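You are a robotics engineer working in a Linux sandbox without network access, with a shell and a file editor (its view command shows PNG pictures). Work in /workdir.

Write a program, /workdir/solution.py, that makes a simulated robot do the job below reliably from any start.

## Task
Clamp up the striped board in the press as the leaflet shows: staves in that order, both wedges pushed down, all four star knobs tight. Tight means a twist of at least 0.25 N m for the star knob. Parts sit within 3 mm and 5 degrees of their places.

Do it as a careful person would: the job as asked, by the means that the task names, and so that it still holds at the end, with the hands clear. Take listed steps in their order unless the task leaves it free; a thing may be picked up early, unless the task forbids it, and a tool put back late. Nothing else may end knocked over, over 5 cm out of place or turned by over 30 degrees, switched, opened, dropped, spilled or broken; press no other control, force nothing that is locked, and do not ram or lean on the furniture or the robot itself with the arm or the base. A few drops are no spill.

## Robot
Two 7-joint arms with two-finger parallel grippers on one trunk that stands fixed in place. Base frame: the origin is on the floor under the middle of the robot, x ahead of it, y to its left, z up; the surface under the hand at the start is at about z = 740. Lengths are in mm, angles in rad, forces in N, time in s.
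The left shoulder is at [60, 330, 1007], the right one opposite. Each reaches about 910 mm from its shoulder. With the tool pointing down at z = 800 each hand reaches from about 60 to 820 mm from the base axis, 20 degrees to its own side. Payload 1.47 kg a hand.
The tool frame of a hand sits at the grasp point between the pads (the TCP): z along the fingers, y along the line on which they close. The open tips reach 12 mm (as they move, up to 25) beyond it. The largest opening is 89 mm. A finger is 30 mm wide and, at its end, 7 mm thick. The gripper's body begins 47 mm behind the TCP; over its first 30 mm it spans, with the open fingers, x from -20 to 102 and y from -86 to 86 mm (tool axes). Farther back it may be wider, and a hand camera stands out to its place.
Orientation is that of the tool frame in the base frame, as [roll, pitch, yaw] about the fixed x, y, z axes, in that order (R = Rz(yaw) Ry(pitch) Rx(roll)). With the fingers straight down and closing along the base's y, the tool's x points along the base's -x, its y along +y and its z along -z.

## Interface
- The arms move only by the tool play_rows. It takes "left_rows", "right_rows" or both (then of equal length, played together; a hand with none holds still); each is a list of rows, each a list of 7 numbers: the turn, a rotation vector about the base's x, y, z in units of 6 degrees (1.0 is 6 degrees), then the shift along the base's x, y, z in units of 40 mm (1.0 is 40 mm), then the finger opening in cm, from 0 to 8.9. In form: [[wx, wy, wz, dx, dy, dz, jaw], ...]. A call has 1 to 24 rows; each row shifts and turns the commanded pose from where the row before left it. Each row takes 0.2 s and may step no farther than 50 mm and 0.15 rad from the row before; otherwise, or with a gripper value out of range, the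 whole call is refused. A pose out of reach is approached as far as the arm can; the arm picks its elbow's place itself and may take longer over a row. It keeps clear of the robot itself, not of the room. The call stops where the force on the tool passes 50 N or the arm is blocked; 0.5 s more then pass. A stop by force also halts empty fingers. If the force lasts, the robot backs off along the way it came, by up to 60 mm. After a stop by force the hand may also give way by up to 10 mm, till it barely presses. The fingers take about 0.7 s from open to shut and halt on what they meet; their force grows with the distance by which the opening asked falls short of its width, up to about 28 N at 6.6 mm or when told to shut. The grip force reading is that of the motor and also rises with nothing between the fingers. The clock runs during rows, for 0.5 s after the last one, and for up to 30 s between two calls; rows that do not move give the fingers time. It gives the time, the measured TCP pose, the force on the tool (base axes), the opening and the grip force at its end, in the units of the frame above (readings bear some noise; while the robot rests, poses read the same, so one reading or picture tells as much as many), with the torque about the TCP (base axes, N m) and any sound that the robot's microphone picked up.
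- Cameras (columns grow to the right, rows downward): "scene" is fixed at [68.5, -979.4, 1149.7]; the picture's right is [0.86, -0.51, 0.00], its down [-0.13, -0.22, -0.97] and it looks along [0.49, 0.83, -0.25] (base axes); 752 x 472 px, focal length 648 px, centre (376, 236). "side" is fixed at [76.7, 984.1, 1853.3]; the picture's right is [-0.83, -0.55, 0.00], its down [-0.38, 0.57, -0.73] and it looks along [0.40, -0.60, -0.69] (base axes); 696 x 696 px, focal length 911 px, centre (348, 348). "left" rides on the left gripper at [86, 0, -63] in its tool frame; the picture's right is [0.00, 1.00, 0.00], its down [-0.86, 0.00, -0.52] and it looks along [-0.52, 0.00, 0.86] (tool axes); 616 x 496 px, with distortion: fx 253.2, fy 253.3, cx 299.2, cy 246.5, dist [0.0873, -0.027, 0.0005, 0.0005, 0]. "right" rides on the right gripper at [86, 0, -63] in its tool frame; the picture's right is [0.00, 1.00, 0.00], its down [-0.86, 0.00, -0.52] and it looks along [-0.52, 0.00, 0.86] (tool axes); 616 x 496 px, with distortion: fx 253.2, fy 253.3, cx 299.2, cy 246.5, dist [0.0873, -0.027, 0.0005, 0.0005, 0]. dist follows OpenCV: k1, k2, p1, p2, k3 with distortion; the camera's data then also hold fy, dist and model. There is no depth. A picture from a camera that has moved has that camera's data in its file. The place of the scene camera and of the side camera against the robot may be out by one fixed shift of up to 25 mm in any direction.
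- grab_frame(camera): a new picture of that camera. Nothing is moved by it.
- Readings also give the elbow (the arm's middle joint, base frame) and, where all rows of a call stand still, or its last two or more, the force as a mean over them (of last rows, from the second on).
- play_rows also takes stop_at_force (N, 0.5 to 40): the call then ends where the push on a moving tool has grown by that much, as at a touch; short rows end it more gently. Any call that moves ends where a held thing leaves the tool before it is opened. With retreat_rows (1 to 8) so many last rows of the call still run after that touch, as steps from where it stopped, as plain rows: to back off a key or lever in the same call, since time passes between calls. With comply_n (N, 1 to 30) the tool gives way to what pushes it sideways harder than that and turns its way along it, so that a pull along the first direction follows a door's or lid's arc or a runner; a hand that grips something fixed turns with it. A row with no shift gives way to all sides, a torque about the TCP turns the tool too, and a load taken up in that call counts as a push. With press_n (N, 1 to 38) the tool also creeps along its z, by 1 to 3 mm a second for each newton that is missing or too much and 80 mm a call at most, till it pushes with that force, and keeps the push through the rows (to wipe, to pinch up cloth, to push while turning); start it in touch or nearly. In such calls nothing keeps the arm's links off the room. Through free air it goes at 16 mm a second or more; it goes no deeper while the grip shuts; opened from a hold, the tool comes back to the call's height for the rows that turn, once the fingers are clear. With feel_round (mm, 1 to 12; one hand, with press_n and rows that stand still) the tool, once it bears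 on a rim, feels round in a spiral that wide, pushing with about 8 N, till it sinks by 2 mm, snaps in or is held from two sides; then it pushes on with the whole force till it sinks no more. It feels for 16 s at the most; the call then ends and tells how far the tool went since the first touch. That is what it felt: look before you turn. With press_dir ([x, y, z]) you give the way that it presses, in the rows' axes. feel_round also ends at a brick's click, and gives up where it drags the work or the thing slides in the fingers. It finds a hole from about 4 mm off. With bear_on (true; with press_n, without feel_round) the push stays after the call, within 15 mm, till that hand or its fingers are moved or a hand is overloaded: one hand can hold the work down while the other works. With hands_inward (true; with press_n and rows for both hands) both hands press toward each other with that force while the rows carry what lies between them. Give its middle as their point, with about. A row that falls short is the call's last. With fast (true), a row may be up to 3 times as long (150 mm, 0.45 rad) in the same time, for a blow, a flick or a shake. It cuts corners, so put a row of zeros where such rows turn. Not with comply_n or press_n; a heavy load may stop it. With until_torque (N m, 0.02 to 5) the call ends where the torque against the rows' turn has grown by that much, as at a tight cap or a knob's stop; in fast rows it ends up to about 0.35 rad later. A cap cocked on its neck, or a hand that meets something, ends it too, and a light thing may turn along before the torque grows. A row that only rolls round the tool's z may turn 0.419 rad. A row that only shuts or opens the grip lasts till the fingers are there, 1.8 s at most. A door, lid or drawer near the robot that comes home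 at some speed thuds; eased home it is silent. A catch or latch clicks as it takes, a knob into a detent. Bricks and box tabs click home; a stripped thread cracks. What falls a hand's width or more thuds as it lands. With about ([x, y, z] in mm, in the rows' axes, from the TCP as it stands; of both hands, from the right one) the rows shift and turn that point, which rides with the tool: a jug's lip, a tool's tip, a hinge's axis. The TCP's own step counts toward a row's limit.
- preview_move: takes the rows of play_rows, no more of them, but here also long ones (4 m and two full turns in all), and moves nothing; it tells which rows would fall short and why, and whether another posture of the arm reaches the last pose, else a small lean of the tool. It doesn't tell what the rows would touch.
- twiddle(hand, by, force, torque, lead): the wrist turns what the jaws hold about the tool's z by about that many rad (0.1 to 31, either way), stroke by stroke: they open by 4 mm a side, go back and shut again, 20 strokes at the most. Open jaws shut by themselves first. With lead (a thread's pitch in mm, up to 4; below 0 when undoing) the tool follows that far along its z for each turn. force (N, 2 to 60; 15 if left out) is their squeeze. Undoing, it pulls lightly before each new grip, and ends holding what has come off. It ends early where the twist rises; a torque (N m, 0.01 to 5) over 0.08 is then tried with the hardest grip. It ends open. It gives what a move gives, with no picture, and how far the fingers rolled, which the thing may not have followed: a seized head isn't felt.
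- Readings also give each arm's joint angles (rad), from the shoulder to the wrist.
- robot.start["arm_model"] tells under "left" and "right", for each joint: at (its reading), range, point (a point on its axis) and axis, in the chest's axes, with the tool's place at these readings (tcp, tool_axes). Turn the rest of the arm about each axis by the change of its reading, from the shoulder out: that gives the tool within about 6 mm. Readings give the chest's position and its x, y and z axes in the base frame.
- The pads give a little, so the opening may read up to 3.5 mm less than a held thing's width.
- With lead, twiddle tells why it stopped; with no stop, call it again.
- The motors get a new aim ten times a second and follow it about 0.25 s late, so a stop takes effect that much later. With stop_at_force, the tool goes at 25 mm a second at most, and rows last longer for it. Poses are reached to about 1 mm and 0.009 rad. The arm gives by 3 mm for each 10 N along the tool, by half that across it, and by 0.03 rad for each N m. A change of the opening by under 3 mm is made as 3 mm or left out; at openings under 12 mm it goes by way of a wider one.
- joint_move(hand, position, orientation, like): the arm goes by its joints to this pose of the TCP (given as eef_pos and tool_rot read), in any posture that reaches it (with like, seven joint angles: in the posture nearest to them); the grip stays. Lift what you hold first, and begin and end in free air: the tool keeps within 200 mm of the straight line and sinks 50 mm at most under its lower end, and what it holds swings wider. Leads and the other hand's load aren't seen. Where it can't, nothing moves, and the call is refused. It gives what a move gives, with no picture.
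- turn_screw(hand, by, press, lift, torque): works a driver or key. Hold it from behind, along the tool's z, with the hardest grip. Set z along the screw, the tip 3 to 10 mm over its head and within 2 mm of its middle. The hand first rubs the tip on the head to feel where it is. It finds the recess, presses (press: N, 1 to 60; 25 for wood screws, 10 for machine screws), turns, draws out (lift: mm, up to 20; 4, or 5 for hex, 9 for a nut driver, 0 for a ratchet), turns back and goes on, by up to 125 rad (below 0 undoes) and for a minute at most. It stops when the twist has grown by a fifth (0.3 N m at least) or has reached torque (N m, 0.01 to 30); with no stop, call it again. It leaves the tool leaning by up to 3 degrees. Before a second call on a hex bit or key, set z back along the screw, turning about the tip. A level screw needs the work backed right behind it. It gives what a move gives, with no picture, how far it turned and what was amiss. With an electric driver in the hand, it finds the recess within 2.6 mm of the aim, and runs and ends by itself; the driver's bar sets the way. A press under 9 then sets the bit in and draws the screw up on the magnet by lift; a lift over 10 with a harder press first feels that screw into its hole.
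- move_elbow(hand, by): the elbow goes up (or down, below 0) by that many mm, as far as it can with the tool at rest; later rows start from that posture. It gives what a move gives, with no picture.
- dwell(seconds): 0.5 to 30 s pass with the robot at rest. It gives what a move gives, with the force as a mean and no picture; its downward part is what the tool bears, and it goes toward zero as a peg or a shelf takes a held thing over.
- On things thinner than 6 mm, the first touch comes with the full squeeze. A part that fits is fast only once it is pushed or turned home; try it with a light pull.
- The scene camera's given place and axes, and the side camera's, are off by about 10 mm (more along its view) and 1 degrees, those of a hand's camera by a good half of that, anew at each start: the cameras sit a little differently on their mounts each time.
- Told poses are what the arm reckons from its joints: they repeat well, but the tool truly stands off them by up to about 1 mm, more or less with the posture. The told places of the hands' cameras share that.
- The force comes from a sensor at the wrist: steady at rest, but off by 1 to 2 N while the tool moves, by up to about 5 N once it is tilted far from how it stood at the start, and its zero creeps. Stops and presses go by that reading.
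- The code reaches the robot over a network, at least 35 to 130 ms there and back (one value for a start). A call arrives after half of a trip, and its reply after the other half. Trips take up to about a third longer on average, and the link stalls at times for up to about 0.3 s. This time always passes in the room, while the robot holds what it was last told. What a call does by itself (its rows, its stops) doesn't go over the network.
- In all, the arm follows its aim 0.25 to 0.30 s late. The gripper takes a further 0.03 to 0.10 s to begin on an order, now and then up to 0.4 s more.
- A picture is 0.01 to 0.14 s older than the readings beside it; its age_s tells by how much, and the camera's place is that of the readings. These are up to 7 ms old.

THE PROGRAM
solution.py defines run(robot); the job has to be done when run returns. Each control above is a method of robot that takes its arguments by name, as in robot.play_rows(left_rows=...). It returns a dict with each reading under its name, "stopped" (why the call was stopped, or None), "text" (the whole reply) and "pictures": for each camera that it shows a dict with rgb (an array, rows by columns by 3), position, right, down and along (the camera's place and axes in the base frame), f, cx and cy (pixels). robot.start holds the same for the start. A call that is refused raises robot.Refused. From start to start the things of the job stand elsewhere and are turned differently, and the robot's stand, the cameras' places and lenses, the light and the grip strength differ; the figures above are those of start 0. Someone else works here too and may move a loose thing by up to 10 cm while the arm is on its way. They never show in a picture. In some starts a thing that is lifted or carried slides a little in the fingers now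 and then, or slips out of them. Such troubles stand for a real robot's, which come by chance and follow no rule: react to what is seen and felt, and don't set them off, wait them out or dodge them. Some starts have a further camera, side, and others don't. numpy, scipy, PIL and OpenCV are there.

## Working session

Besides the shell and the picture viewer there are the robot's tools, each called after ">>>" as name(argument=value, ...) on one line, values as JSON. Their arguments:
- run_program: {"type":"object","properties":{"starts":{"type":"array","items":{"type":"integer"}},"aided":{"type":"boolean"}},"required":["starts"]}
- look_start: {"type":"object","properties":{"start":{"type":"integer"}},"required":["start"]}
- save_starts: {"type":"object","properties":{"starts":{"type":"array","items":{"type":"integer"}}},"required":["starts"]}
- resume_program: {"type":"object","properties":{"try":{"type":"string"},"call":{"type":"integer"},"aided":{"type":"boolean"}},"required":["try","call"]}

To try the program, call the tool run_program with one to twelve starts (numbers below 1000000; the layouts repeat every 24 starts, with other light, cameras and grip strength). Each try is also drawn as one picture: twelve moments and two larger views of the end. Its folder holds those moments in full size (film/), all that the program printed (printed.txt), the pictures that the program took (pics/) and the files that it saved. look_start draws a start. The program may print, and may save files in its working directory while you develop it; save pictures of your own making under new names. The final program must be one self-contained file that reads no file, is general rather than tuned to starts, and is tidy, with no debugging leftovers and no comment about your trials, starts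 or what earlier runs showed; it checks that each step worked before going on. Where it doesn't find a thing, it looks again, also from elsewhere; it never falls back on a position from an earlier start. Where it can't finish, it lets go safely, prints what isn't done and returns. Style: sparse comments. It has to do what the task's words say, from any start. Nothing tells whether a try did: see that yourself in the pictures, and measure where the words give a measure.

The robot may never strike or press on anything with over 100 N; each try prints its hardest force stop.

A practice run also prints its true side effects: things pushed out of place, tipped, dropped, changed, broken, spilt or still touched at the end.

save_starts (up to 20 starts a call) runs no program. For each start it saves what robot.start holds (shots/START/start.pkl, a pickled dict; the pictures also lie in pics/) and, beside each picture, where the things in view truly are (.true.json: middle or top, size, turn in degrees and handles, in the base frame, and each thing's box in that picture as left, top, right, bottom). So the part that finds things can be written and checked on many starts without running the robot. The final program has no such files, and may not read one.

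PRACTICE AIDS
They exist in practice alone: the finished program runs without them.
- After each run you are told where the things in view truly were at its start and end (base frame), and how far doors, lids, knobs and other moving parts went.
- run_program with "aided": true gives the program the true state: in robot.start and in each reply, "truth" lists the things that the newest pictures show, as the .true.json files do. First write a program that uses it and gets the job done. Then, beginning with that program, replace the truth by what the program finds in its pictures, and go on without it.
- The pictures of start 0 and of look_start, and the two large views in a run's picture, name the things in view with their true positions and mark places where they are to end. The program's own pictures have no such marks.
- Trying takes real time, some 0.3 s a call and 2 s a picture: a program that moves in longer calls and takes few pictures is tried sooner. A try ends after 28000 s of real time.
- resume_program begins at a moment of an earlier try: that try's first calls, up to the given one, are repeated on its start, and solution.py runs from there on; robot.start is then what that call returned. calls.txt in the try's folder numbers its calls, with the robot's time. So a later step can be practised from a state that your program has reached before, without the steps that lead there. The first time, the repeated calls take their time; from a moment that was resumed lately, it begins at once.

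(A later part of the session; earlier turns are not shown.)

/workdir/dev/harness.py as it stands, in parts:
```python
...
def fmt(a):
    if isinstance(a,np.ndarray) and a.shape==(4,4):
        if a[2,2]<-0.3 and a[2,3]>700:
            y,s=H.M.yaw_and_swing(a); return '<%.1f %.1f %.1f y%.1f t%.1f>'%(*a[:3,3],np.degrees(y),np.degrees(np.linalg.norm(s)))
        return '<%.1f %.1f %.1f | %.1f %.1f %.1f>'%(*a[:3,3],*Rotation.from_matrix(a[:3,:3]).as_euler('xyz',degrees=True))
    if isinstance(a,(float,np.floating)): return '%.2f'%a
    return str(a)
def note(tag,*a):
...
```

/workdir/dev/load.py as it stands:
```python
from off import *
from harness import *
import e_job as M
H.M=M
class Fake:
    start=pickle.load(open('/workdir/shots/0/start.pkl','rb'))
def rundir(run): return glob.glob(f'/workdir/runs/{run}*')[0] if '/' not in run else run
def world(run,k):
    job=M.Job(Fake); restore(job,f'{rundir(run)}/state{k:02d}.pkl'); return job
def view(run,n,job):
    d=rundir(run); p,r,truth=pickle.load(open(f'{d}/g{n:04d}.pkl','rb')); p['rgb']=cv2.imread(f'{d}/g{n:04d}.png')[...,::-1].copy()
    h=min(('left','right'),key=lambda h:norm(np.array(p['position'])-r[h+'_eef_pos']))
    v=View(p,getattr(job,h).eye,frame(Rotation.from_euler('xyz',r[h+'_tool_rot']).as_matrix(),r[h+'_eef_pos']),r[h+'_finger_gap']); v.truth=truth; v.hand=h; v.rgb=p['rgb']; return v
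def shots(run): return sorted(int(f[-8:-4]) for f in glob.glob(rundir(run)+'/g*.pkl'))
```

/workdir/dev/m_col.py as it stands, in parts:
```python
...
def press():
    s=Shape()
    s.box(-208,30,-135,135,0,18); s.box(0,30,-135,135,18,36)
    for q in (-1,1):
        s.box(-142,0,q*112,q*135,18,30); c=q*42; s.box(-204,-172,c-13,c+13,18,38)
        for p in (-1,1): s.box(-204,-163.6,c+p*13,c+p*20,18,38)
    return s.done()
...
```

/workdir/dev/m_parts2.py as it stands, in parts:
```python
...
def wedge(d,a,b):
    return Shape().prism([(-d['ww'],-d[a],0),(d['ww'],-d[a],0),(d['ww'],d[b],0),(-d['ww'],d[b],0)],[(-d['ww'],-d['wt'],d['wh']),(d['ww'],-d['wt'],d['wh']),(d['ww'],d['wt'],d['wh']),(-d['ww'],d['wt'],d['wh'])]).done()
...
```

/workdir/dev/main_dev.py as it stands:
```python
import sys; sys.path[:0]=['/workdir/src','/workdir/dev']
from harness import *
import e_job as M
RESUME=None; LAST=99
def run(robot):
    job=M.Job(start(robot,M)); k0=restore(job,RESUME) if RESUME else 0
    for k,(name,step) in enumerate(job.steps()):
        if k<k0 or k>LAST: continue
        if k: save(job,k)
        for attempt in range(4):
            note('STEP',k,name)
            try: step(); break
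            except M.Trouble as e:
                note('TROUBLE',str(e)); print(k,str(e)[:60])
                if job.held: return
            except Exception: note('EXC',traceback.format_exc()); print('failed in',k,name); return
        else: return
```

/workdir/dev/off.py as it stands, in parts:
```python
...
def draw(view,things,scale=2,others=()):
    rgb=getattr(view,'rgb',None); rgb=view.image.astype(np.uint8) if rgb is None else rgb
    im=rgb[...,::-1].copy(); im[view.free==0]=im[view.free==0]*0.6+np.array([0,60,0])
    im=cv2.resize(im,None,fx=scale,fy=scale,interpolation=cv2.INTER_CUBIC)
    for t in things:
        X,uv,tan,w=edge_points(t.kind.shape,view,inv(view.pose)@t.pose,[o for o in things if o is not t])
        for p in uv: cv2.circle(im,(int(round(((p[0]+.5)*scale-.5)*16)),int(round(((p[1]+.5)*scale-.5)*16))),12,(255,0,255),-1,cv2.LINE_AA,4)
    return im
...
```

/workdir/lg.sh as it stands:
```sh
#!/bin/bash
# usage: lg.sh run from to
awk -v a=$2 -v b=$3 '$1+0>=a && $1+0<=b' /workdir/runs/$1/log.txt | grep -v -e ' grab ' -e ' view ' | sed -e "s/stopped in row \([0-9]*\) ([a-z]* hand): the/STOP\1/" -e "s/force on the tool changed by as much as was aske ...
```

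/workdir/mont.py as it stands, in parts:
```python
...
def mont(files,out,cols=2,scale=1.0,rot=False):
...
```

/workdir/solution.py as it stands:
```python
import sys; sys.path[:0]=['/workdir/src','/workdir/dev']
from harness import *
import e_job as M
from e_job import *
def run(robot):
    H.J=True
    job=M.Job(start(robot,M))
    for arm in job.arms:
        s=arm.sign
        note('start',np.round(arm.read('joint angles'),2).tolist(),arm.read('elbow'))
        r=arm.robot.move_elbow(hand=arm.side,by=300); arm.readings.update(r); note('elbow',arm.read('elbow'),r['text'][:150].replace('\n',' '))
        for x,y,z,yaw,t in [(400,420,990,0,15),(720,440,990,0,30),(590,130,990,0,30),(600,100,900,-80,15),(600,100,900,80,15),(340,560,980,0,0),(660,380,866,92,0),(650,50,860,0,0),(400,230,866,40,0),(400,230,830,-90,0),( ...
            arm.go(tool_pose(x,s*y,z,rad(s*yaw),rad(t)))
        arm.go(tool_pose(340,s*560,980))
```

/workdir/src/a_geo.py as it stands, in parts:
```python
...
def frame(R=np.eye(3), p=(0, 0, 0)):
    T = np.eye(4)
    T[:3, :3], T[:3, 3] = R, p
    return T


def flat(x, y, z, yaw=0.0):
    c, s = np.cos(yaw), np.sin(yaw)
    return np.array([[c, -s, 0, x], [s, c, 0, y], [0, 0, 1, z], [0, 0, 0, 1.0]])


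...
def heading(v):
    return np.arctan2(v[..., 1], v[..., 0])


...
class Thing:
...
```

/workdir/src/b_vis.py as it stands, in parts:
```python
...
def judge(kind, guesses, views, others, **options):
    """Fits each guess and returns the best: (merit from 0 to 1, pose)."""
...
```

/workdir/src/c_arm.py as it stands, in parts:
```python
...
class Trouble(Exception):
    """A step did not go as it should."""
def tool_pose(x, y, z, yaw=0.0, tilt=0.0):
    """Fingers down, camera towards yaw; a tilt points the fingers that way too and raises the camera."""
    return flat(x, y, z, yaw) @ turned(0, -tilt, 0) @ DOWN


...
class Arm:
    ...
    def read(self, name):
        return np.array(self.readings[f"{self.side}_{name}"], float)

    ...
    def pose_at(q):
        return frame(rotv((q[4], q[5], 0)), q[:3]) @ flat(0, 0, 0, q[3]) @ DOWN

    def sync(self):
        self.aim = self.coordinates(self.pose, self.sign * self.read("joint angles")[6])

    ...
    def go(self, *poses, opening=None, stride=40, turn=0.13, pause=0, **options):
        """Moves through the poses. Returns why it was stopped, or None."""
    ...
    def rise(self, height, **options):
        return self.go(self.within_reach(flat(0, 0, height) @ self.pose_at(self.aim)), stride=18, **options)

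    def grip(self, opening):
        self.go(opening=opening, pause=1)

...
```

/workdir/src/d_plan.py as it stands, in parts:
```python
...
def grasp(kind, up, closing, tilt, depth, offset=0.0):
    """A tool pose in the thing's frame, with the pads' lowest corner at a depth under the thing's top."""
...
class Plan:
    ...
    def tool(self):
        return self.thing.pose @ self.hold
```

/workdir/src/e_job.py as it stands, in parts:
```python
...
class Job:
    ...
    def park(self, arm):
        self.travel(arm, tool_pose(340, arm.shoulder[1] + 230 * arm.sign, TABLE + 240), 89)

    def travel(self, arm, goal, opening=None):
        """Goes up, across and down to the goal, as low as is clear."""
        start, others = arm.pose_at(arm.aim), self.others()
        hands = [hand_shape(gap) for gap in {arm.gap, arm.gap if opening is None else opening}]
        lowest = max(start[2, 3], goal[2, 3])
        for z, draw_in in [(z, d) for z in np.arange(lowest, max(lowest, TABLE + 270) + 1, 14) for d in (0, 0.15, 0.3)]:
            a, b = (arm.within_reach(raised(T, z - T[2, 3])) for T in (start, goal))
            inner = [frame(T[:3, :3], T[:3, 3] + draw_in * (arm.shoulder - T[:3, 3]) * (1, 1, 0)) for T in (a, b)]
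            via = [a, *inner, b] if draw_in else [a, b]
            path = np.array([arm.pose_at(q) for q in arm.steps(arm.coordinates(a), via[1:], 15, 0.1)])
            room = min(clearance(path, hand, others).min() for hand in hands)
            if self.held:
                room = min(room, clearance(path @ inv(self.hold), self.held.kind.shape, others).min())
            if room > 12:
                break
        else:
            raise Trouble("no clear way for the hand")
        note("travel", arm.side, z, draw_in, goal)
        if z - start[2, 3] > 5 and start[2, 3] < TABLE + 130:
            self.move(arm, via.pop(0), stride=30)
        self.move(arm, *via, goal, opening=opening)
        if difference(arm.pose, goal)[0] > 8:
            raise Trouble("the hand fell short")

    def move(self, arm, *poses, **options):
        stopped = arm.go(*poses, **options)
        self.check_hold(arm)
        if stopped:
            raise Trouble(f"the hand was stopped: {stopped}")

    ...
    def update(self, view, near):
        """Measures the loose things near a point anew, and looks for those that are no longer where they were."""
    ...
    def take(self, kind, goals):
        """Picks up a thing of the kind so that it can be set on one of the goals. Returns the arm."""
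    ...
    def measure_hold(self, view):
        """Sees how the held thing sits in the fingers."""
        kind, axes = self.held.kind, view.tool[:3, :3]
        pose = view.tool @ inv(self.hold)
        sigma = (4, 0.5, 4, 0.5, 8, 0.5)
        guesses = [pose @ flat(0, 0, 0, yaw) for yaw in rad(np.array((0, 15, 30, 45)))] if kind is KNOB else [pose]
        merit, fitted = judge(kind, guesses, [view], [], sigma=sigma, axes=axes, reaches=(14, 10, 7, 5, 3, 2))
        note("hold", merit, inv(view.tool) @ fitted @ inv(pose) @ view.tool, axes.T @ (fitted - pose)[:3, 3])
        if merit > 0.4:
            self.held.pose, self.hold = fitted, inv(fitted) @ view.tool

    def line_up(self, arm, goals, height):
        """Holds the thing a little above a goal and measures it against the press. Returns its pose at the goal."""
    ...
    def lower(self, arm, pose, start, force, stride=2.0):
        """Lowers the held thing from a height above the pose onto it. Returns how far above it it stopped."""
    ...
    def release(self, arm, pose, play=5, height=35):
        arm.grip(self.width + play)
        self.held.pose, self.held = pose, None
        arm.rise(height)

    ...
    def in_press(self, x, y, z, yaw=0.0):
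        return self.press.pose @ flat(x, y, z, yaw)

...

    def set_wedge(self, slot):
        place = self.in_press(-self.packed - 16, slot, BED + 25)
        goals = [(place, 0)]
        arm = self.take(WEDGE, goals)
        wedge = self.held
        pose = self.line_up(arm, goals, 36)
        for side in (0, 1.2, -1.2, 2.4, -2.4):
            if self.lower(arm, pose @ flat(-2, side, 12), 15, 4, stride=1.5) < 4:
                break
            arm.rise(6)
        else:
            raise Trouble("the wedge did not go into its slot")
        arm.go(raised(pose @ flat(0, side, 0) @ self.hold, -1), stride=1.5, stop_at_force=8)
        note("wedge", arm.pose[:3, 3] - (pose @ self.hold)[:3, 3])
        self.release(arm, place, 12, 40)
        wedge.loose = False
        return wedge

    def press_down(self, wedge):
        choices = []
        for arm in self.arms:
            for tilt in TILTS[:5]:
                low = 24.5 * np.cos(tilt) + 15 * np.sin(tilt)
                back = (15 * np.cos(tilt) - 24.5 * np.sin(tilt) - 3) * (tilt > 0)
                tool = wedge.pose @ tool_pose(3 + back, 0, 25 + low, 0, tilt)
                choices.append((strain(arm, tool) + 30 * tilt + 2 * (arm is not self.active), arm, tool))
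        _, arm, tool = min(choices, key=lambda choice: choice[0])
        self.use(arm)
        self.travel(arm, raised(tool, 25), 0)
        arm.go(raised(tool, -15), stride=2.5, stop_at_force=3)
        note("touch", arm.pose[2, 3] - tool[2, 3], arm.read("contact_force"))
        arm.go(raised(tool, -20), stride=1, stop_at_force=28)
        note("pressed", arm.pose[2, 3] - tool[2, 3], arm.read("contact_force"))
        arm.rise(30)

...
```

```bash
cd /workdir; for r in 21 16; do ./lg.sh 012_start$r 0 99 | sed -e 's/F \[.*J/J/' | cut -c1-150; done
```

```text
 0 0.0 start [1.8, -0.92, -0.93, 2.05, -0.7, 1.71, -2.14] [ 149.9 527.8 1210.1]
 1 1.7 . l 0 <411.5 211.6 1068.4 y180.0 t0.0> J0.8,-0.4,-0.4,2.1,-0.2,1.4,-2.7 {'hand': 'left', 'by': 300} 
 1 1.7 elbow [ 28. 397.2 1295.2] time_s: 1.7 left_eef_pos: [411.5, 211.6, 1068.4] left_tool_rot: [-3.141, 0.0, 3.141] left_contact_force: [0.0, 0.0, 0
 2 7.2 . l 24 <399.6 411.1 992.8 y-7.0 t14.5> J-0.1,-0.6,-0.2,2.6,-0.1,0.9,-0.3 
 3 8.0 . l 1 <399.1 419.5 989.0 y-0.0 t15.0> J-0.1,-0.6,-0.2,2.6,-0.1,0.9,-0.2 
 4 10.6 . l 9 <720.0 439.1 988.4 y-0.1 t29.9> J-0.0,0.3,-0.2,1.7,0.3,0.6,-0.4 
 5 13.1 . l 9 <589.9 129.6 989.2 y0.1 t30.0> J0.5,0.0,-0.1,2.1,-0.4,0.5,0.7 
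 6 16.1 . l 12 <598.8 98.9 899.0 y-80.0 t14.8> J0.2,0.4,0.2,1.8,0.2,0.8,-1.2 
 7 21.1 . l 22 <600.1 100.0 899.5 y80.1 t14.8> J0.8,0.6,-0.4,1.5,-0.0,1.2,1.9 
 8 24.6 . l 14 <338.8 560.7 978.5 y0.2 t0.3> J0.5,-0.7,-1.0,2.3,-0.6,1.3,-0.2 
 9 28.6 . l 13 <658.4 381.3 865.0 y92.0 t0.2> J0.6,0.8,-0.9,1.6,0.7,1.1,1.1 
 10 32.0 . l 13 <648.3 51.1 858.7 y0.2 t0.2> J0.8,0.8,-0.6,1.3,0.4,1.2,0.2 
 11 34.4 . l 8 <398.0 230.8 865.0 y40.1 t0.2> J1.1,-0.3,-0.8,2.6,-0.4,0.8,1.3 
 12 38.6 . l 18 <399.0 231.5 828.6 y-90.2 t0.1> J1.6,-0.5,-1.3,2.6,-0.7,0.8,-0.8 
 13 44.8 . l 24 <638.8 58.1 857.2 y83.0 t0.1> J3.0,-0.9,-2.2,1.4,-0.7,1.2,2.3 
 14 45.8 . l 1 <648.6 51.5 857.9 y90.0 t0.0> J3.0,-0.9,-2.3,1.3,-0.7,1.3,2.4 
 15 47.8 . l 15 <557.1 -13.9 860.8 y42.2 t0.2> J3.0,-0.9,-2.1,1.5,-0.8,1.2,1.8 left hand out of reach, approached as far as the arm can: row 7 (row 
 16 48.6 . l 12 <557.0 -14.2 860.5 y42.2 t0.1> J3.0,-0.9,-2.1,1.5,-0.8,1.2,1.8 left hand out of reach, approached as far as the arm can: row 1 (row 1:
 17 52.5 . l 16 <338.7 560.2 980.8 y-0.2 t0.2> J0.9,-1.3,-1.0,2.3,-1.0,1.7,0.2 
 18 56.5 . l 13 <700.0 330.7 881.2 y-89.9 t0.1> J2.4,-1.3,-1.6,1.3,-1.3,1.6,-1.0 
 19 60.5 . l 13 <339.7 559.6 981.3 y-0.3 t0.3> J0.9,-1.2,-1.0,2.3,-1.0,1.7,0.2 
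 19 60.5 start [0.41, 0.03, 0.11, 1.75, -0.0, 1.36, -2.62] [ 113. -300.1 1297.9]
 20 61.5 . r 0 <482.7 -85.6 1055.1 y-180.0 t0.0> J0.4,0.0,0.1,1.8,-0.0,1.4,-2.6 {'hand': 'right', 'by': 300} 
 20 61.5 elbow [ 113. -300.1 1297.9] time_s: 61.5 left_eef_pos: [339.8, 559.6, 981.2] left_tool_rot: [-3.14, -0.005, -0.005] left_contact_force: [0.0,
 21 66.9 . r 24 <403.9 -407.0 993.4 y7.2 t14.2> J-0.2,-0.6,-0.0,2.6,0.1,0.9,-0.4 
 22 67.8 . r 1 <400.5 -420.8 990.5 y-0.1 t14.7> J-0.3,-0.6,-0.0,2.6,0.1,0.9,-0.3 
 23 71.0 . r 9 <719.8 -441.1 991.6 y-0.0 t29.8> J-0.2,0.3,0.0,1.7,0.2,0.6,-0.3 
 24 74.2 . r 9 <591.4 -131.0 990.1 y0.0 t29.9> J0.2,0.0,0.2,2.1,-0.4,0.5,0.7 
 25 77.3 . r 12 <601.0 -100.6 900.2 y80.2 t14.8> J0.0,0.4,0.4,1.8,0.1,0.8,-1.1 
 26 82.3 . r 22 <600.6 -101.2 899.9 y-80.2 t15.2> J0.7,0.5,-0.2,1.5,-0.2,1.2,1.9 
 27 85.9 . r 14 <339.7 -562.0 979.4 y-0.1 t0.2> J0.3,-0.6,-0.8,2.3,-0.4,1.2,-0.3 
 28 89.9 . r 13 <659.1 -382.9 866.1 y-91.8 t0.2> J0.4,0.6,-0.6,1.6,0.4,1.1,1.3 
 29 93.9 . r 13 <649.2 -52.9 859.9 y-0.4 t0.1> J0.6,0.7,-0.2,1.3,0.2,1.1,0.3 
 30 96.9 . r 8 <400.2 -231.6 865.2 y-39.8 t0.1> J0.7,-0.2,-0.4,2.6,-0.1,0.8,1.1 
 31 101.2 . r 18 <400.1 -231.8 830.1 y90.2 t0.0> J1.0,-0.2,-0.8,2.6,-0.2,0.7,-1.1 
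 32 106.8 . r 24 <640.3 -58.4 858.4 y-82.9 t0.0> J1.0,0.9,-0.8,1.3,0.6,1.2,1.6 
 33 107.6 . r 1 <650.4 -51.8 860.1 y-90.0 t0.1> J0.9,0.9,-0.8,1.3,0.7,1.2,1.7 
 34 111.4 . r 15 <440.4 98.4 866.0 y19.9 t0.1> J1.3,0.5,-0.5,1.7,0.3,1.0,0.3 
 35 112.8 . r 3 <400.2 198.1 866.0 y39.8 t0.1> J1.3,0.7,-0.4,1.4,0.3,1.1,0.1 
 36 117.4 . r 20 <340.4 -562.5 979.4 y-0.2 t0.3> J0.6,-0.9,-1.0,2.3,-0.7,1.4,-0.1 
 37 121.5 . r 13 <700.4 -333.1 879.8 y89.7 t0.3> J2.4,-1.1,-1.9,1.3,-1.0,1.4,-1.1 
 38 125.5 . r 13 <340.6 -562.1 979.6 y0.1 t0.3> J0.6,-0.8,-1.0,2.3,-0.7,1.4,-0.1 
 0 0.0 start [1.05, -0.22, -0.55, 2.12, -0.12, 1.22, -2.59] [ 73.1 362. 1303. ]
 1 0.9 . l 0 <438.9 146.9 1008.8 y-180.0 t0.0> J1.1,-0.2,-0.6,2.1,-0.1,1.2,-2.6 {'hand': 'left', 'by': 300} 
 1 0.9 elbow [ 73.1 362. 1303. ] time_s: 0.9 left_eef_pos: [438.9, 146.9, 1008.8] left_tool_rot: [-3.141, 0.0, -3.141] left_contact_force: [0.2, -0.1,
 2 6.4 . l 24 <400.3 408.5 989.5 y-7.0 t14.3> J0.1,-0.7,-0.3,2.6,-0.2,0.9,-0.2 
 3 7.2 . l 1 <398.7 419.3 988.6 y-0.1 t14.9> J0.1,-0.7,-0.3,2.6,-0.2,0.9,-0.1 
 4 10.4 . l 9 <718.7 439.6 989.3 y-0.1 t29.7> J0.2,0.4,-0.4,1.7,0.4,0.6,-0.4 
 5 13.7 . l 9 <589.3 129.6 989.0 y-0.1 t29.8> J0.7,0.0,-0.3,2.1,-0.4,0.5,0.7 
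 6 16.9 . l 12 <599.2 100.0 899.2 y-80.0 t14.9> J0.4,0.4,-0.1,1.8,0.4,0.9,-1.3 
 7 22.1 . l 22 <599.4 99.8 898.9 y80.1 t15.0> J1.0,0.6,-0.7,1.5,0.1,1.2,1.8 
 8 25.5 . l 14 <338.6 560.8 977.8 y-0.1 t0.4> J0.7,-0.9,-1.0,2.3,-0.8,1.5,-0.0 
 9 28.8 . l 13 <659.4 380.7 864.1 y92.5 t0.2> J2.4,-0.7,-2.3,1.6,-0.6,1.1,1.9 
 10 32.8 . l 13 <649.2 51.4 857.6 y0.3 t0.2> J3.0,-1.0,-2.1,1.2,-0.9,1.3,0.9 
 11 35.9 . l 8 <399.7 230.4 864.7 y40.1 t0.1> J1.5,-0.6,-1.2,2.6,-0.7,1.0,1.5 
 12 40.1 . l 18 <399.2 230.5 828.0 y-89.7 t0.2> J1.7,-1.0,-1.4,2.5,-1.1,1.2,-0.5 
 13 46.3 . l 24 <638.9 57.8 857.3 y82.8 t0.1> J3.0,-0.9,-2.3,1.4,-0.7,1.2,2.2 
 14 47.2 . l 1 <648.3 50.6 858.6 y90.3 t0.1> J3.1,-0.9,-2.3,1.3,-0.7,1.2,2.4 
 15 50.8 . l 15 <438.6 -99.0 864.4 y-20.1 t0.1> J3.0,-1.0,-1.8,1.7,-1.0,1.3,1.1 
 16 51.8 . l 3 <432.3 -115.1 864.1 y-22.9 t0.1> J3.1,-1.2,-1.6,1.6,-1.2,1.5,1.1 left hand out of reach, approached as far as the arm can: row 1 (row 1
 17 56.9 . l 18 <341.1 558.9 979.0 y-0.4 t0.3> J1.2,-1.6,-0.9,2.2,-1.2,2.1,0.4 
 18 61.0 . l 13 <700.7 329.5 879.2 y-90.1 t0.1> J2.4,-1.5,-1.3,1.3,-1.6,1.8,-1.0 
 19 64.3 . l 13 <339.8 559.4 979.4 y0.0 t0.2> J1.2,-1.6,-0.9,2.2,-1.2,2.1,0.4 
 19 64.3 start [-0.52, -0.28, -0.28, 2.02, -0.08, 1.39, 2.36] [ 24.1 -326. 1301.9]
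 20 65.2 . r 0 <324.3 -630.6 1069.4 y-180.0 t0.1> J-0.5,-0.3,-0.3,2.0,-0.1,1.4,2.4 {'hand': 'right', 'by': 300} 
 20 65.2 elbow [ 24.1 -326. 1301.9] time_s: 65.2 left_eef_pos: [340.3, 559.5, 979.2] left_tool_rot: [3.138, 0.005, -0.002] left_contact_force: [-0.1, 
 21 70.7 . r 24 <396.1 -428.7 992.2 y-7.0 t14.5> J0.2,-0.7,-0.5,2.6,-0.3,1.0,0.1 
 22 71.5 . r 1 <399.3 -420.6 988.9 y0.1 t14.8> J0.2,-0.7,-0.5,2.6,-0.3,0.9,-0.0 
 23 74.1 . r 9 <720.1 -440.2 989.0 y0.3 t30.0> J0.3,0.4,-0.6,1.7,0.5,0.6,-0.5 
 24 76.8 . r 9 <589.8 -130.3 989.8 y0.2 t30.1> J1.0,0.0,-0.6,2.1,-0.4,0.5,0.7 
 25 79.8 . r 12 <600.0 -100.3 899.9 y80.3 t15.0> J0.6,0.4,-0.3,1.8,0.4,0.9,-1.3 
 26 84.8 . r 22 <599.7 -100.6 899.6 y-80.1 t15.1> J1.2,0.7,-1.0,1.5,0.4,1.2,1.6 
 27 88.3 . r 14 <339.2 -561.5 978.7 y0.0 t0.1> J0.8,-1.1,-1.0,2.3,-0.9,1.6,0.1 
 28 91.5 . r 13 <658.9 -382.2 864.9 y-92.3 t0.3> J2.3,-0.8,-2.1,1.6,-0.7,1.2,2.0 
 29 94.9 . r 13 <648.2 -52.5 857.9 y0.1 t0.1> J2.9,-1.1,-2.0,1.3,-1.0,1.4,0.9 
 30 97.3 . r 8 <399.3 -232.2 864.7 y-40.1 t0.2> J1.6,-0.8,-1.3,2.5,-0.8,1.1,1.6 
 31 101.6 . r 18 <399.2 -231.6 828.8 y89.9 t0.1> J1.8,-1.1,-1.4,2.5,-1.2,1.3,-0.4 
 32 107.2 . r 24 <639.0 -58.9 857.8 y-83.0 t0.2> J2.9,-1.0,-2.1,1.3,-0.8,1.3,2.3 
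 33 108.0 . r 1 <649.3 -52.7 858.3 y-90.3 t0.2> J3.0,-1.0,-2.2,1.3,-0.8,1.3,2.4 
 34 111.6 . r 15 <439.3 97.9 864.9 y19.8 t0.1> J3.0,-1.0,-1.8,1.7,-1.0,1.3,1.1 
 35 112.7 . r 3 <431.9 115.6 864.7 y23.3 t0.2> J3.1,-1.3,-1.6,1.6,-1.3,1.5,1.1 right hand out of reach, approached as far as the arm can: row 1 (
 36 117.7 . r 18 <340.5 -558.5 980.3 y0.0 t0.2> J1.2,-1.6,-0.9,2.2,-1.2,2.1,0.4 
 37 122.0 . r 13 <700.3 -329.1 879.9 y90.1 t0.1> J2.4,-1.5,-1.3,1.3,-1.6,1.8,-1.0 
 38 125.2 . r 13 <339.3 -559.0 980.1 y0.3 t0.1> J1.2,-1.7,-0.9,2.2,-1.2,2.1,0.4 
```

```bash
cd /workdir/dev; cat > t_w.py <<'E'
from load import *
job=world('011_start16',9); ims=[]
for n in (266,308):
    v=view('011_start16',n,job)
    t=[t for t in v.truth if 'wedge' in t['name']]; print(t[:2], fmt(v.tool))
    pose=v.tool@inv(grasp(WEDGE,np.array([0,0,1.]),np.array([0,-1.,0]),0,22))
    for sig in ((4,.5,4,.5,8,.5),(4,.5,0,.5,8,.5),(4,.5,0,.5,0,.5),(4,4,4,5,5,5)):
        m,f=judge(WEDGE,[pose],[v],[],sigma=sig,axes=v.tool[:3,:3],reaches=(14,10,7,5,3,2)); print(m,fmt(inv(pose)@f))
        if sig[2]==4 and sig[1]<1: g=f
    for P in (pose,g): ims.append(draw(v,[Thing(WEDGE,P)],4)[240*4:400*4,240*4:350*4])
mont(ims,'/workdir/tmp/a.png',4,0.9)
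E
python t_w.py
```

```text
[{'name': 'yellow wedge', 'centre': [812.0, -168.0, 765.0], 'size': [24.0, 32.0, 50.0], 'yaw': 168.0, 'tilt': 0, 'foot_top_z': [740.0, 790.0]}, {'name': 'yellow wedge', 'centre': [568.0, 8.0, 819.0], 'size': [24.0, 32.0, 50.0], 'yaw': -90.0, 'tilt': 0, 'foot_top_z': [794.0, 844.0]}] <569.1 7.6 847.1 y0.4 t0.4>Traceback (most recent call last):
  File "/workdir/dev/t_w.py", line 6, in <module>
    pose=v.tool@inv(grasp(WEDGE,np.array([0,0,1.]),np.array([0,-1.,0]),0,22))
                    ^^^^^
NameError: name 'grasp' is not defined. Did you mean: 'wrap'?
```

View /workdir/tmp/a.png

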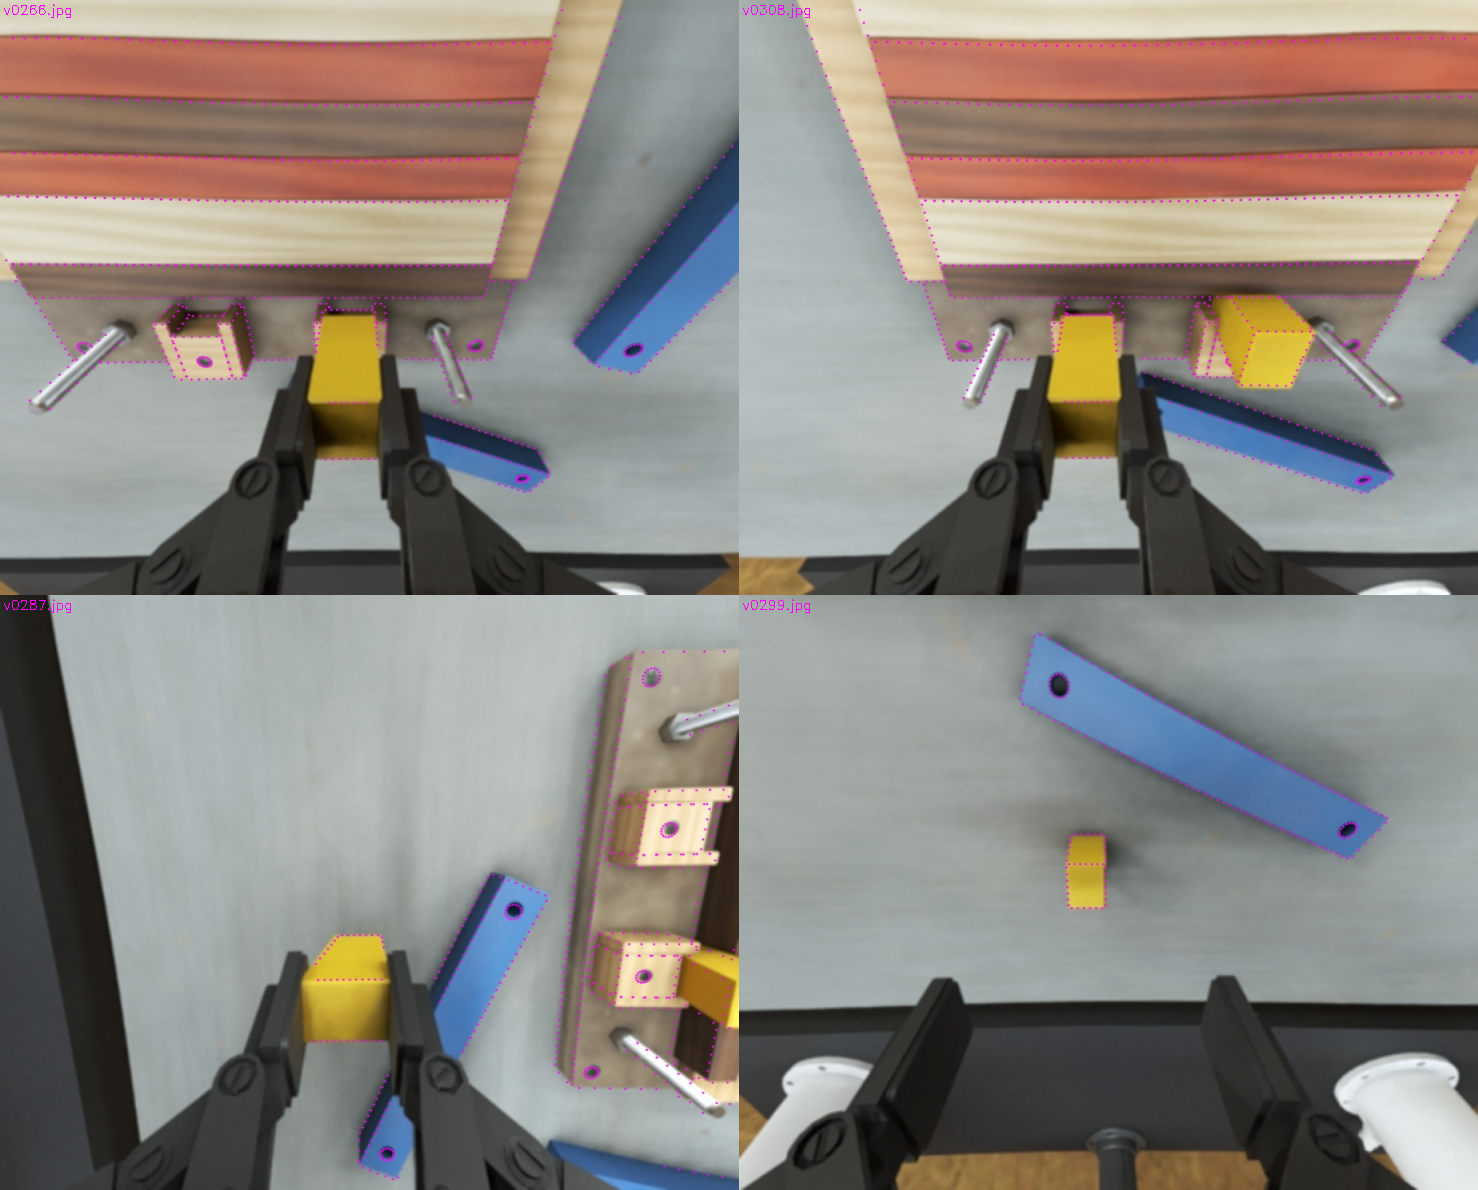

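```bash
cd /workdir/dev; sed -i 's/^import e_job as M/import e_job as M\nfrom e_job import */' load.py; sed -i "s/print(t\[:2\], fmt(v.tool))/print([(a['centre'],a['tilt']) for a in t], fmt(v.tool))/" t_w.py; python t_w.py
```

```text
[([812.0, -168.0, 765.0], 0), ([568.0, 8.0, 819.0], 0)] <569.1 7.6 847.1 y0.4 t0.4>
0.9285252959987034 <1.3 0.2 0.9 | 0.0 -2.4 0.0>
0.8386951660672388 <-0.2 0.1 0.0 | 0.0 -1.9 0.0>
0.7901071447945067 <-1.7 0.1 0.0 | 0.0 -0.0 0.0>
0.9170999980167653 <1.3 0.2 0.9 | -0.0 -2.4 0.3>
[([568.0, 91.0, 819.0], 0), ([568.0, 9.0, 785.0], 0)] <569.1 90.7 847.5 y0.1 t0.2>
0.851438836877753 <-3.6 0.0 -2.6 | 0.0 -0.8 0.0>
0.9020055688436801 <0.7 0.1 0.0 | 0.0 -2.4 0.0>
0.8233182325658281 <-1.2 0.2 0.0 | 0.0 -0.0 0.0>
0.8411214752307485 <-3.6 0.8 -2.6 | 0.7 -0.8 -0.4>
```

View /workdir/tmp/a.png

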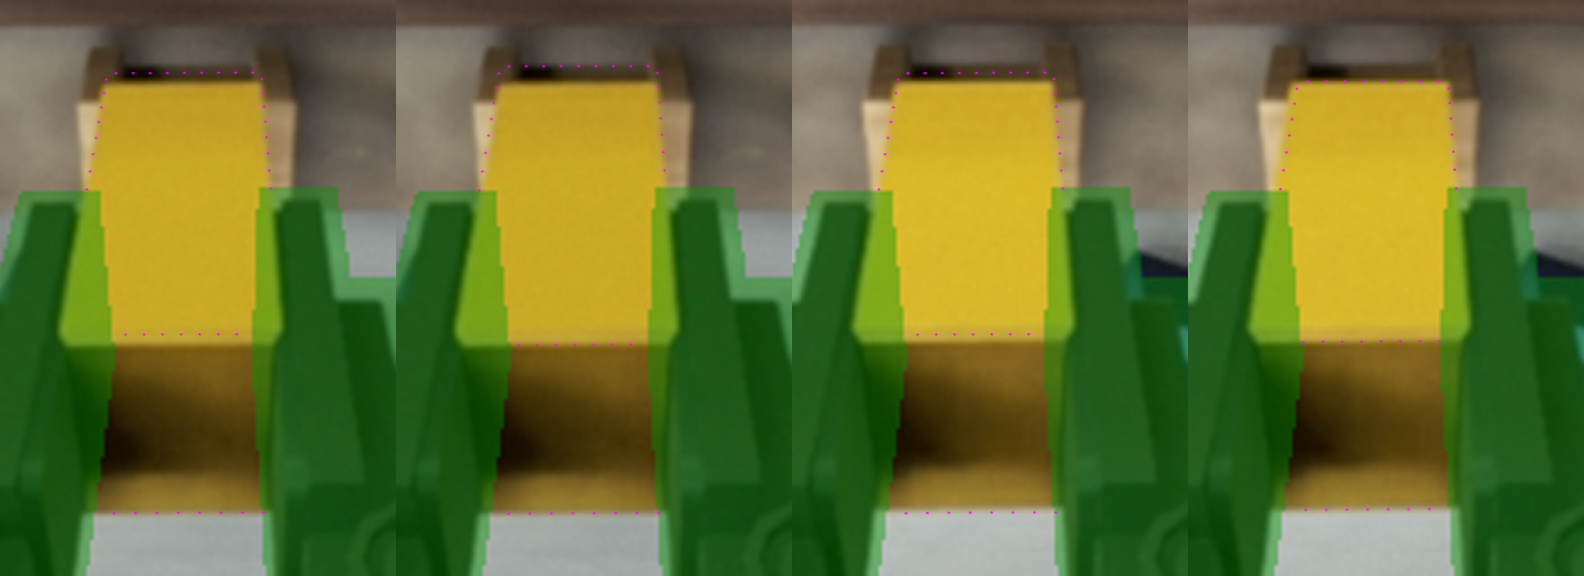

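```bash
cd /workdir; python - <<'E'
s=open('src/c_arm.py').read()
s=s.replace('''    def grip(self, opening):''','''    def touch(self, shift, force, stride=1.0):
        """Moves by a shift until something stops the hand. Returns whether it did."""
        return bool(self.go(frame(p=shift) @ self.pose_at(self.aim), stride=stride, stop_at_force=force))

    def lift_elbow(self):
        """The elbow drifts sideways as the arm works, and would run a shoulder joint to its end."""
        wrist = (self.pose[:3, 3] - 246.8 * self.pose[:3, 2] - self.shoulder)[:2]
        elbow = (self.read("elbow") - self.shoulder)[:2]
        if abs(wrist[0] * elbow[1] - wrist[1] * elbow[0]) > 65 * norm(wrist):
            self.readings.update(self.robot.move_elbow(hand=self.side, by=300))
            self.sync()

    def grip(self, opening):''')
open('src/c_arm.py','w').write(s)
s=open('src/e_job.py').read()
s=s.replace("tool_pose(340, arm.shoulder[1] + 230 * arm.sign, TABLE + 240), 89)","tool_pose(410, arm.shoulder[1] + 280 * arm.sign, TABLE + 230, 0.6 * arm.sign), 89)")
s=s.replace('''            self.move(arm, via.pop(0), stride=30)
''','''            self.move(arm, via.pop(0), stride=30)
        arm.lift_elbow()
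''')
s=s.replace('''        sigma = (4, 0.5, 4, 0.5, 8, 0.5)
''','')
s=s.replace('''        merit, fitted = judge(kind, guesses, [view], [], sigma=sigma, axes=axes, reaches=(14, 10, 7, 5, 3, 2))
        note("hold", merit, inv(view.tool) @ fitted @ inv(pose) @ view.tool, axes.T @ (fitted - pose)[:3, 3])
''','''        level = pose[:3, :3] if kind is KNOB else flat(0, 0, 0, heading(axes[:, 1]) - pi / 2)[:3, :3]
        steady = judge(kind, guesses, [view], [], sigma=(2, 2, 0, 0, 0, 20) if kind is KNOB else (2, 0.5, 0, 0, 0, 0.5),
                       axes=level, reaches=(7, 5, 3, 2))
        slid = judge(kind, guesses, [view], [], sigma=(4, 0.5, 4, 0.5, 8, 0.5), axes=axes, reaches=(14, 10, 7, 5, 3, 2))
        merit, fitted = slid if slid[0] > steady[0] + (0.17 if kind in (WEDGE, KNOB) else 0.03) else steady
        note("hold", steady[0], inv(pose) @ steady[1], slid[0], inv(pose) @ slid[1], "slid" if fitted is slid[1] else "")
''')
a=s.index('    def set_wedge'); b=s.index('    def press_down')
s=s[:a]+'''    def set_wedge(self, slot):
        place = self.in_press(-self.packed - 16, slot, BED + 25)
        arm = self.take(WEDGE, [(place, 0)])
        wedge, (ahead, across, up) = self.held, self.press.pose[:3, :3].T
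        pose = self.line_up(arm, [(place, 0)], 36)
        # Between the slots there is room to feel for the last stave with the wedge's foot.
        self.move(arm, pose @ flat(-9, -slot, 36) @ self.hold)
        if arm.touch(-22 * up, 4, 4) or not arm.touch(20 * ahead, 4):
            arm.rise(25)
            raise Trouble("the wedge did not find the last stave")
        pose = pose @ flat((arm.pose @ inv(self.hold) - pose)[:3, 3] @ ahead, 0, 0)
        note("felt", inv(place) @ pose)
        self.move(arm, pose @ flat(-3, -slot, 32) @ self.hold, pose @ flat(-2, 0, 30) @ self.hold, stride=15)
        for side in (0, 1.2, -1.2, 2.4, -2.4):
            if self.lower(arm, pose @ flat(-1.5, side, 12), 15, 4, stride=1.5) < 3.5:
                break
            arm.rise(6)
        else:
            raise Trouble("the wedge did not go into its slot")
        arm.go(pose @ flat(0, side, -2) @ self.hold, stride=1.5, stop_at_force=8)
        note("wedge", arm.pose[:3, 3] - (pose @ self.hold)[:3, 3])
        self.release(arm, place, 12, 40)
        wedge.loose = False

'''+s[b:]
open('src/e_job.py','w').write(s)
E
cp dev/main_dev.py solution.py; sed -i "s#^RESUME=None#RESUME='/workdir/runs/011_start16/state09.pkl'#" solution.py; sed -n 268,274p runs/011_start16/calls.txt | cut -c1-150
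```

```text
268 395.9 s play_rows
269 398.3 s play_rows
270 399.7 s play_rows
271 401.0 s play_rows
272 402.2 s play_rows
273 405.6 s play_rows
274 406.4 s play_rows
```

>>> resume_program(try="011_start16", call=271, aided=true)

```text
start 16: the program ran to its end; ended at 900 s after 295 calls; force stops 0; side effects: press knob is still touched; picture: runs/013_start16/film.png
truly, at the start (base frame, mm): walnut stave middle [706.0, 350.0, 751.0], turned -90.0 degrees; ash stave middle [780.0, 284.0, 751.0], turned 105.0 degrees; padauk stave middle [525.0, 314.0, 751.0], turned -102.0 degrees; walnut stave middle [660.0, 356.0, 751.0], turned 93.0 degrees; padauk stave middle [426.0, 338.0, 751.0], turned -102.0 degrees; ash stave middle [604.0, 350.0, 751.0], turned -90.0 degrees; walnut stave middle [618.0, -485.0, 751.0], turned 5.0 degrees; yellow wedge middle [812.0, -168.0, 765.0], turned 168.0 degrees; blue clamping bar middle [432.0, -46.0, 751.0], turned 156.0 degrees; yellow wedge middle [511.0, -297.0, 765.0], turned -46.0 degrees; blue clamping bar middle [630.0, -189.0, 751.0], turned -104.0 degrees; star knob middle [709.0, -289.0, 771.0], turned -90.0 degrees; star knob middle [709.0, -359.0, 771.0], turned -90.0 degrees; star knob middle [779.0, -289.0, 771.0], turned -90.0 degrees; star knob middle [779.0, -359.0, 771.0], turned -90.0 degrees; cell cover middle [440.0, -860.0, 751.0], turned -90.0 degrees
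truly, at the end (base frame, mm): walnut stave middle [657.0, 50.0, 769.0], turned -90.0 degrees; ash stave middle [617.0, 50.0, 769.0], turned 90.0 degrees; padauk stave middle [674.0, 50.0, 769.0], turned -90.0 degrees; walnut stave middle [721.0, 50.0, 769.0], turned 90.0 degrees; padauk stave middle [640.0, 50.0, 769.0], turned -90.0 degrees; ash stave middle [697.0, 51.0, 769.0], turned -90.0 degrees; walnut stave middle [594.0, 50.0, 769.0], turned 90.0 degrees; yellow wedge middle [568.0, 92.0, 784.0], turned -90.0 degrees; blue clamping bar middle [647.0, 145.0, 791.0], turned 90.0 degrees; yellow wedge middle [568.0, 9.0, 783.0], turned -90.0 degrees; blue clamping bar middle [647.0, -45.0, 797.0], turned -89.0 degrees; star knob middle [549.0, -45.0, 810.0], turned -4.0 degrees; star knob middle [709.0, -359.0, 771.0], turned -90.0 degrees; star knob middle [746.0, -45.0, 829.0], turned -70.0 degrees; star knob middle [779.0, -359.0, 771.0], turned -90.0 degrees; press leaflet middle [951.0, 48.0, 873.0], turned -90.0 degrees
14 the knob did not go onto its stud
```

```bash
cd /workdir; grep -e STEP -e TROUBLE runs/013_start16/log.txt | tr -s ' ' | tr '\n' ';'; echo;  ./lg.sh 013_start16 300 402 | grep -v -e update -e travel -e gap | sed -e 's/ g [0-9.]* */ /' | awk '/ \. / && !/saf|STOP/{next} {print}'
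```

```text
 271 0.0 STEP 9 set a wedge; 321 472.4 STEP 10 push the wedges down; 338 513.4 STEP 11 lay a bar; 355 537.6 STEP 12 lay a bar; 378 574.3 STEP 13 screw on a knob; 547 876.3 STEP 14 screw on a knob; 566 899.6 TROUBLE the knob did not go onto its stud;
 302 444.9 settle [ 1. -0.1 0.8 0.2 0. -0.4] [ 0.5 -0.1 -0.3 0.1 -0.1 0.5]
 303 446.9 . r 7 <369.9 61.1 792.2 y0.2 t0.1> F [0.3 0.1 0. ] T -0.01 0.04 0.00 {'saf': 7} 
 309 453.0 hold 0.78 <-0.8 0.2 0.0 | -0.0 -0.0 0.0> 0.84 <-2.4 0.0 -2.0 | 0.0 -0.9 0.0> 
 309 453.0 local press 0.89 215.90 <0.8 -0.3 0.0 | 0.0 0.0 0.0>
 311 456.1 . r 6 <559.6 49.3 823.9 y0.2 t0.1> F [-0.6 0.1 -0.1] T -0.01 -0.10 0.00 {'saf': 4} 
 312 459.3 . r 21 <568.0 49.7 823.5 y0.2 t0.4> F [-0.8 0.1 -0.2] T -0.01 -0.03 0.00 {'saf': 4} STOP13 force; the commanded pose now lies on the row's line, as far along as the tool go
 312 459.3 felt <-1.0 -0.3 0.0 | 0.0 0.0 0.0>
 317 464.5 settle [ 0.6 -0.4 -0.1 0.4 0.7 0.7] [-0.4 0.3 -0.2 -0.7 0.4 -0.1]
 318 467.1 . r 10 <565.9 91.1 822.3 y-0.3 t0.6> F [-0.1 0. -0.6] T -0.01 0.00 0.01 {'saf': 4} 
 318 467.1 lower [-0.3 -0.1 -0.1]
 319 469.7 . r 10 <567.9 91.7 811.5 y0.1 t0.4> F [-1.9 -1.2 4.6] T -0.04 -0.03 -0.06 {'saf': 8} 
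 319 469.7 wedge [0.2 0.4 1.1]
 321 472.4 STEP 10 push the wedges down
 324 477.6 . r 16 <571.8 8.0 834.2 y0.1 t0.3> F [-0.4 0.1 -0.1] T -0.01 -0.05 0.01 {'saf': 3} STOP12 force; the commanded pose now lies on the row's line, as far along as the tool got
 324 477.6 touch 1.70 [-0.4 0.1 -0.1]
 325 482.2 . r 22 <572.1 8.1 833.8 y0.1 t0.3> F [-1.2 -0.4 1.4] T -0.04 -0.06 0.01 {'saf': 28} STOP20 force; the commanded pose now lies on the row's line, as far along as the tool got
 325 482.2 pressed 1.30 [-1.2 -0.4 1.4]
 328 487.9 . r 16 <571.1 91.9 833.8 y0.1 t0.4> F [-0.2 0.2 0. ] T -0.02 -0.03 0.01 {'saf': 3} STOP12 force; the commanded pose now lies on the row's line, as far along as the tool got
 328 487.9 touch 1.30 [-0.2 0.2 0. ]
 329 492.6 . r 22 <571.8 92.4 833.9 y0.1 t0.3> F [ 0.1 -0.1 0.6] T -0.04 -0.02 0.00 {'saf': 28} STOP21 force; the commanded pose now lies on the row's line, as far along as the tool go
 329 492.6 pressed 1.40 [ 0.1 -0.1 0.6]
 332 498.1 . r 16 <571.3 6.8 833.7 y0.2 t0.2> F [-0.6 0.1 0.4] T -0.03 -0.08 0.02 {'saf': 3} STOP11 force; the commanded pose now lies on the row's line, as far along as the tool got
 332 498.1 touch 1.20 [-0.6 0.1 0.4]
 333 502.2 . r 22 <571.5 6.8 833.7 y0.2 t0.2> F [-1. 0.1 1.4] T -0.09 -0.05 0.02 {'saf': 28} STOP17 force; the commanded pose now lies on the row's line, as far along as the tool got
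 333 502.2 pressed 1.20 [-1. 0.1 1.4]
 336 507.7 . r 16 <571.5 91.7 834.0 y0.2 t0.1> F [-0.7 -0.2 0.5] T 0.00 -0.05 0.00 {'saf': 3} STOP11 force; the commanded pose now lies on the row's line, as far along as the tool got
 336 507.7 touch 1.50 [-0.7 -0.2 0.5]
 337 512.4 . r 22 <571.7 92.2 834.1 y0.2 t0.1> F [-0.6 -0.4 0.8] T -0.04 -0.03 0.01 {'saf': 28} STOP20 force; the commanded pose now lies on the row's line, as far along as the tool go
 337 512.4 pressed 1.60 [-0.6 -0.4 0.8]
 338 513.4 STEP 11 lay a bar
 338 513.4 plan right bar True 1.20 <630.5 -189.4 751.0 | 0.0 0.0 166.2> <653.8 -195.2 768.9 y-13.8 t0.0> 50.00 <647.8 -45.0 791.0 | 0.0 0.0 0.1>
 344 520.5 settle [ 0.2 0.1 -0.3 0.1 -0.2 -0.4] [ 0.1 0.1 0.9 -0.4 0.3 0.6]
 345 522.5 . r 7 <653.3 -195.5 768.2 y-13.4 t0.2> F [-0.3 0.2 -0.2] T -0.02 -0.05 0.02 {'saf': 7} 
 351 528.5 hold 0.91 <-0.2 -0.0 -0.0 | -0.0 -0.0 0.2> 0.93 <-0.2 -0.0 0.2 | -0.0 -0.1 0.2> 
 351 528.5 local press 0.83 218.36 <0.3 0.3 0.0 | 0.0 0.0 0.1>
 352 529.6 settle [ 0.4 0.1 0.6 -0.6 0.9 0.4] [0. 0. 0. 0. 0. 0.]
 353 535.2 . r 22 <671.1 -45.1 809.6 y-0.2 t0.2> F [0. 0.1 1. ] T -0.01 -0.01 0.01 {'saf': 4} STOP22 force; the commanded pose now lies on the row's line, as far along as the tool got
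 353 535.2 lower [-0.5 -0.2 0.1]
 355 537.6 STEP 12 lay a bar
 355 537.6 plan left bar True 2.00 <433.5 -45.4 751.0 | 0.0 0.0 66.3> <443.1 -23.4 768.9 y66.3 t0.0> 50.00 <647.3 145.0 791.0 | 0.0 0.0 0.1>
 363 553.2 settle [-0.1 -0.2 0.5 -0.1 -0.3 -0.3] [0. 0. 0. 0. 0. 0.]
 364 555.3 . l 7 <442.2 -24.0 768.3 y66.3 t0.1> F [ 0. 0.1 -0.3] T 0.00 0.00 -0.01 {'saf': 7} 
 371 563.4 hold 0.85 <0.2 0.2 -0.0 | 0.0 -0.0 0.1> 0.91 <0.1 0.1 0.9 | 0.0 -0.0 -0.0> slid
 371 563.4 local press 0.85 137.91 <0.4 0.2 0.0 | 0.0 0.0 0.0>
 375 567.0 settle [ 0.4 0.3 -0.1 0.1 0.5 0.2] [-0.7 0.3 0.5 0.3 -0.3 0.3]
 376 572.0 . l 22 <671.1 145.1 808.4 y0.1 t0.0> F [0.6 0.2 1.6] T 0.01 0.18 0.00 {'saf': 4} 
 376 572.0 lower [-0.3 -0. 0.9]
 378 574.3 STEP 13 screw on a knob
 378 574.3 plan right knob True 0.22 <709.5 -289.9 771.0 | 0.0 0.0 29.3> <709.5 -289.9 788.2 y109.3 t0.0> 58.00 <549.8 -45.3 828.0 | 0.0 0.0 0.1>
 388 591.2 settle [-0. -0.5 0.7 -0.4 -0.3 0.5] [-1. -0.1 0. 0.1 -0.1 -0.3]
 389 593.3 . r 7 <709.2 -289.2 787.4 y109.0 t0.1> F [ 0. 0.3 -0.4] T -0.05 0.02 0.02 {'saf': 7} 
 395 600.6 hold 0.73 <-0.3 -0.4 0.0 | 0.0 0.0 2.0> 0.79 <-0.3 -0.5 -0.4 | 1.5 -0.3 -0.0> 
 395 600.6 local press 0.84 320.55 <-0.4 0.2 0.0 | 0.0 0.0 0.0>
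 398 603.4 settle [-0.1 -0.3 -0.4 0.3 0. -0.1] [-1. 0.6 0.4 0.4 0.1 -0.1]
 399 606.8 . r 14 <549.2 -45.3 836.9 y138.6 t0.1> F [-0.5 -1.5 0.7] T -0.03 -0.11 -0.02 {'saf': 4} STOP14 force; the commanded pose now lies on the row's line, as far along as the too
 399 606.8 lower [ 0.1 -0.7 1.3]
 401 608.7 arc right 55 <549.4 -45.2 841.5 y165.2 t0.0> <549.4 -45.2 841.5 y-104.8 t0.0>
```

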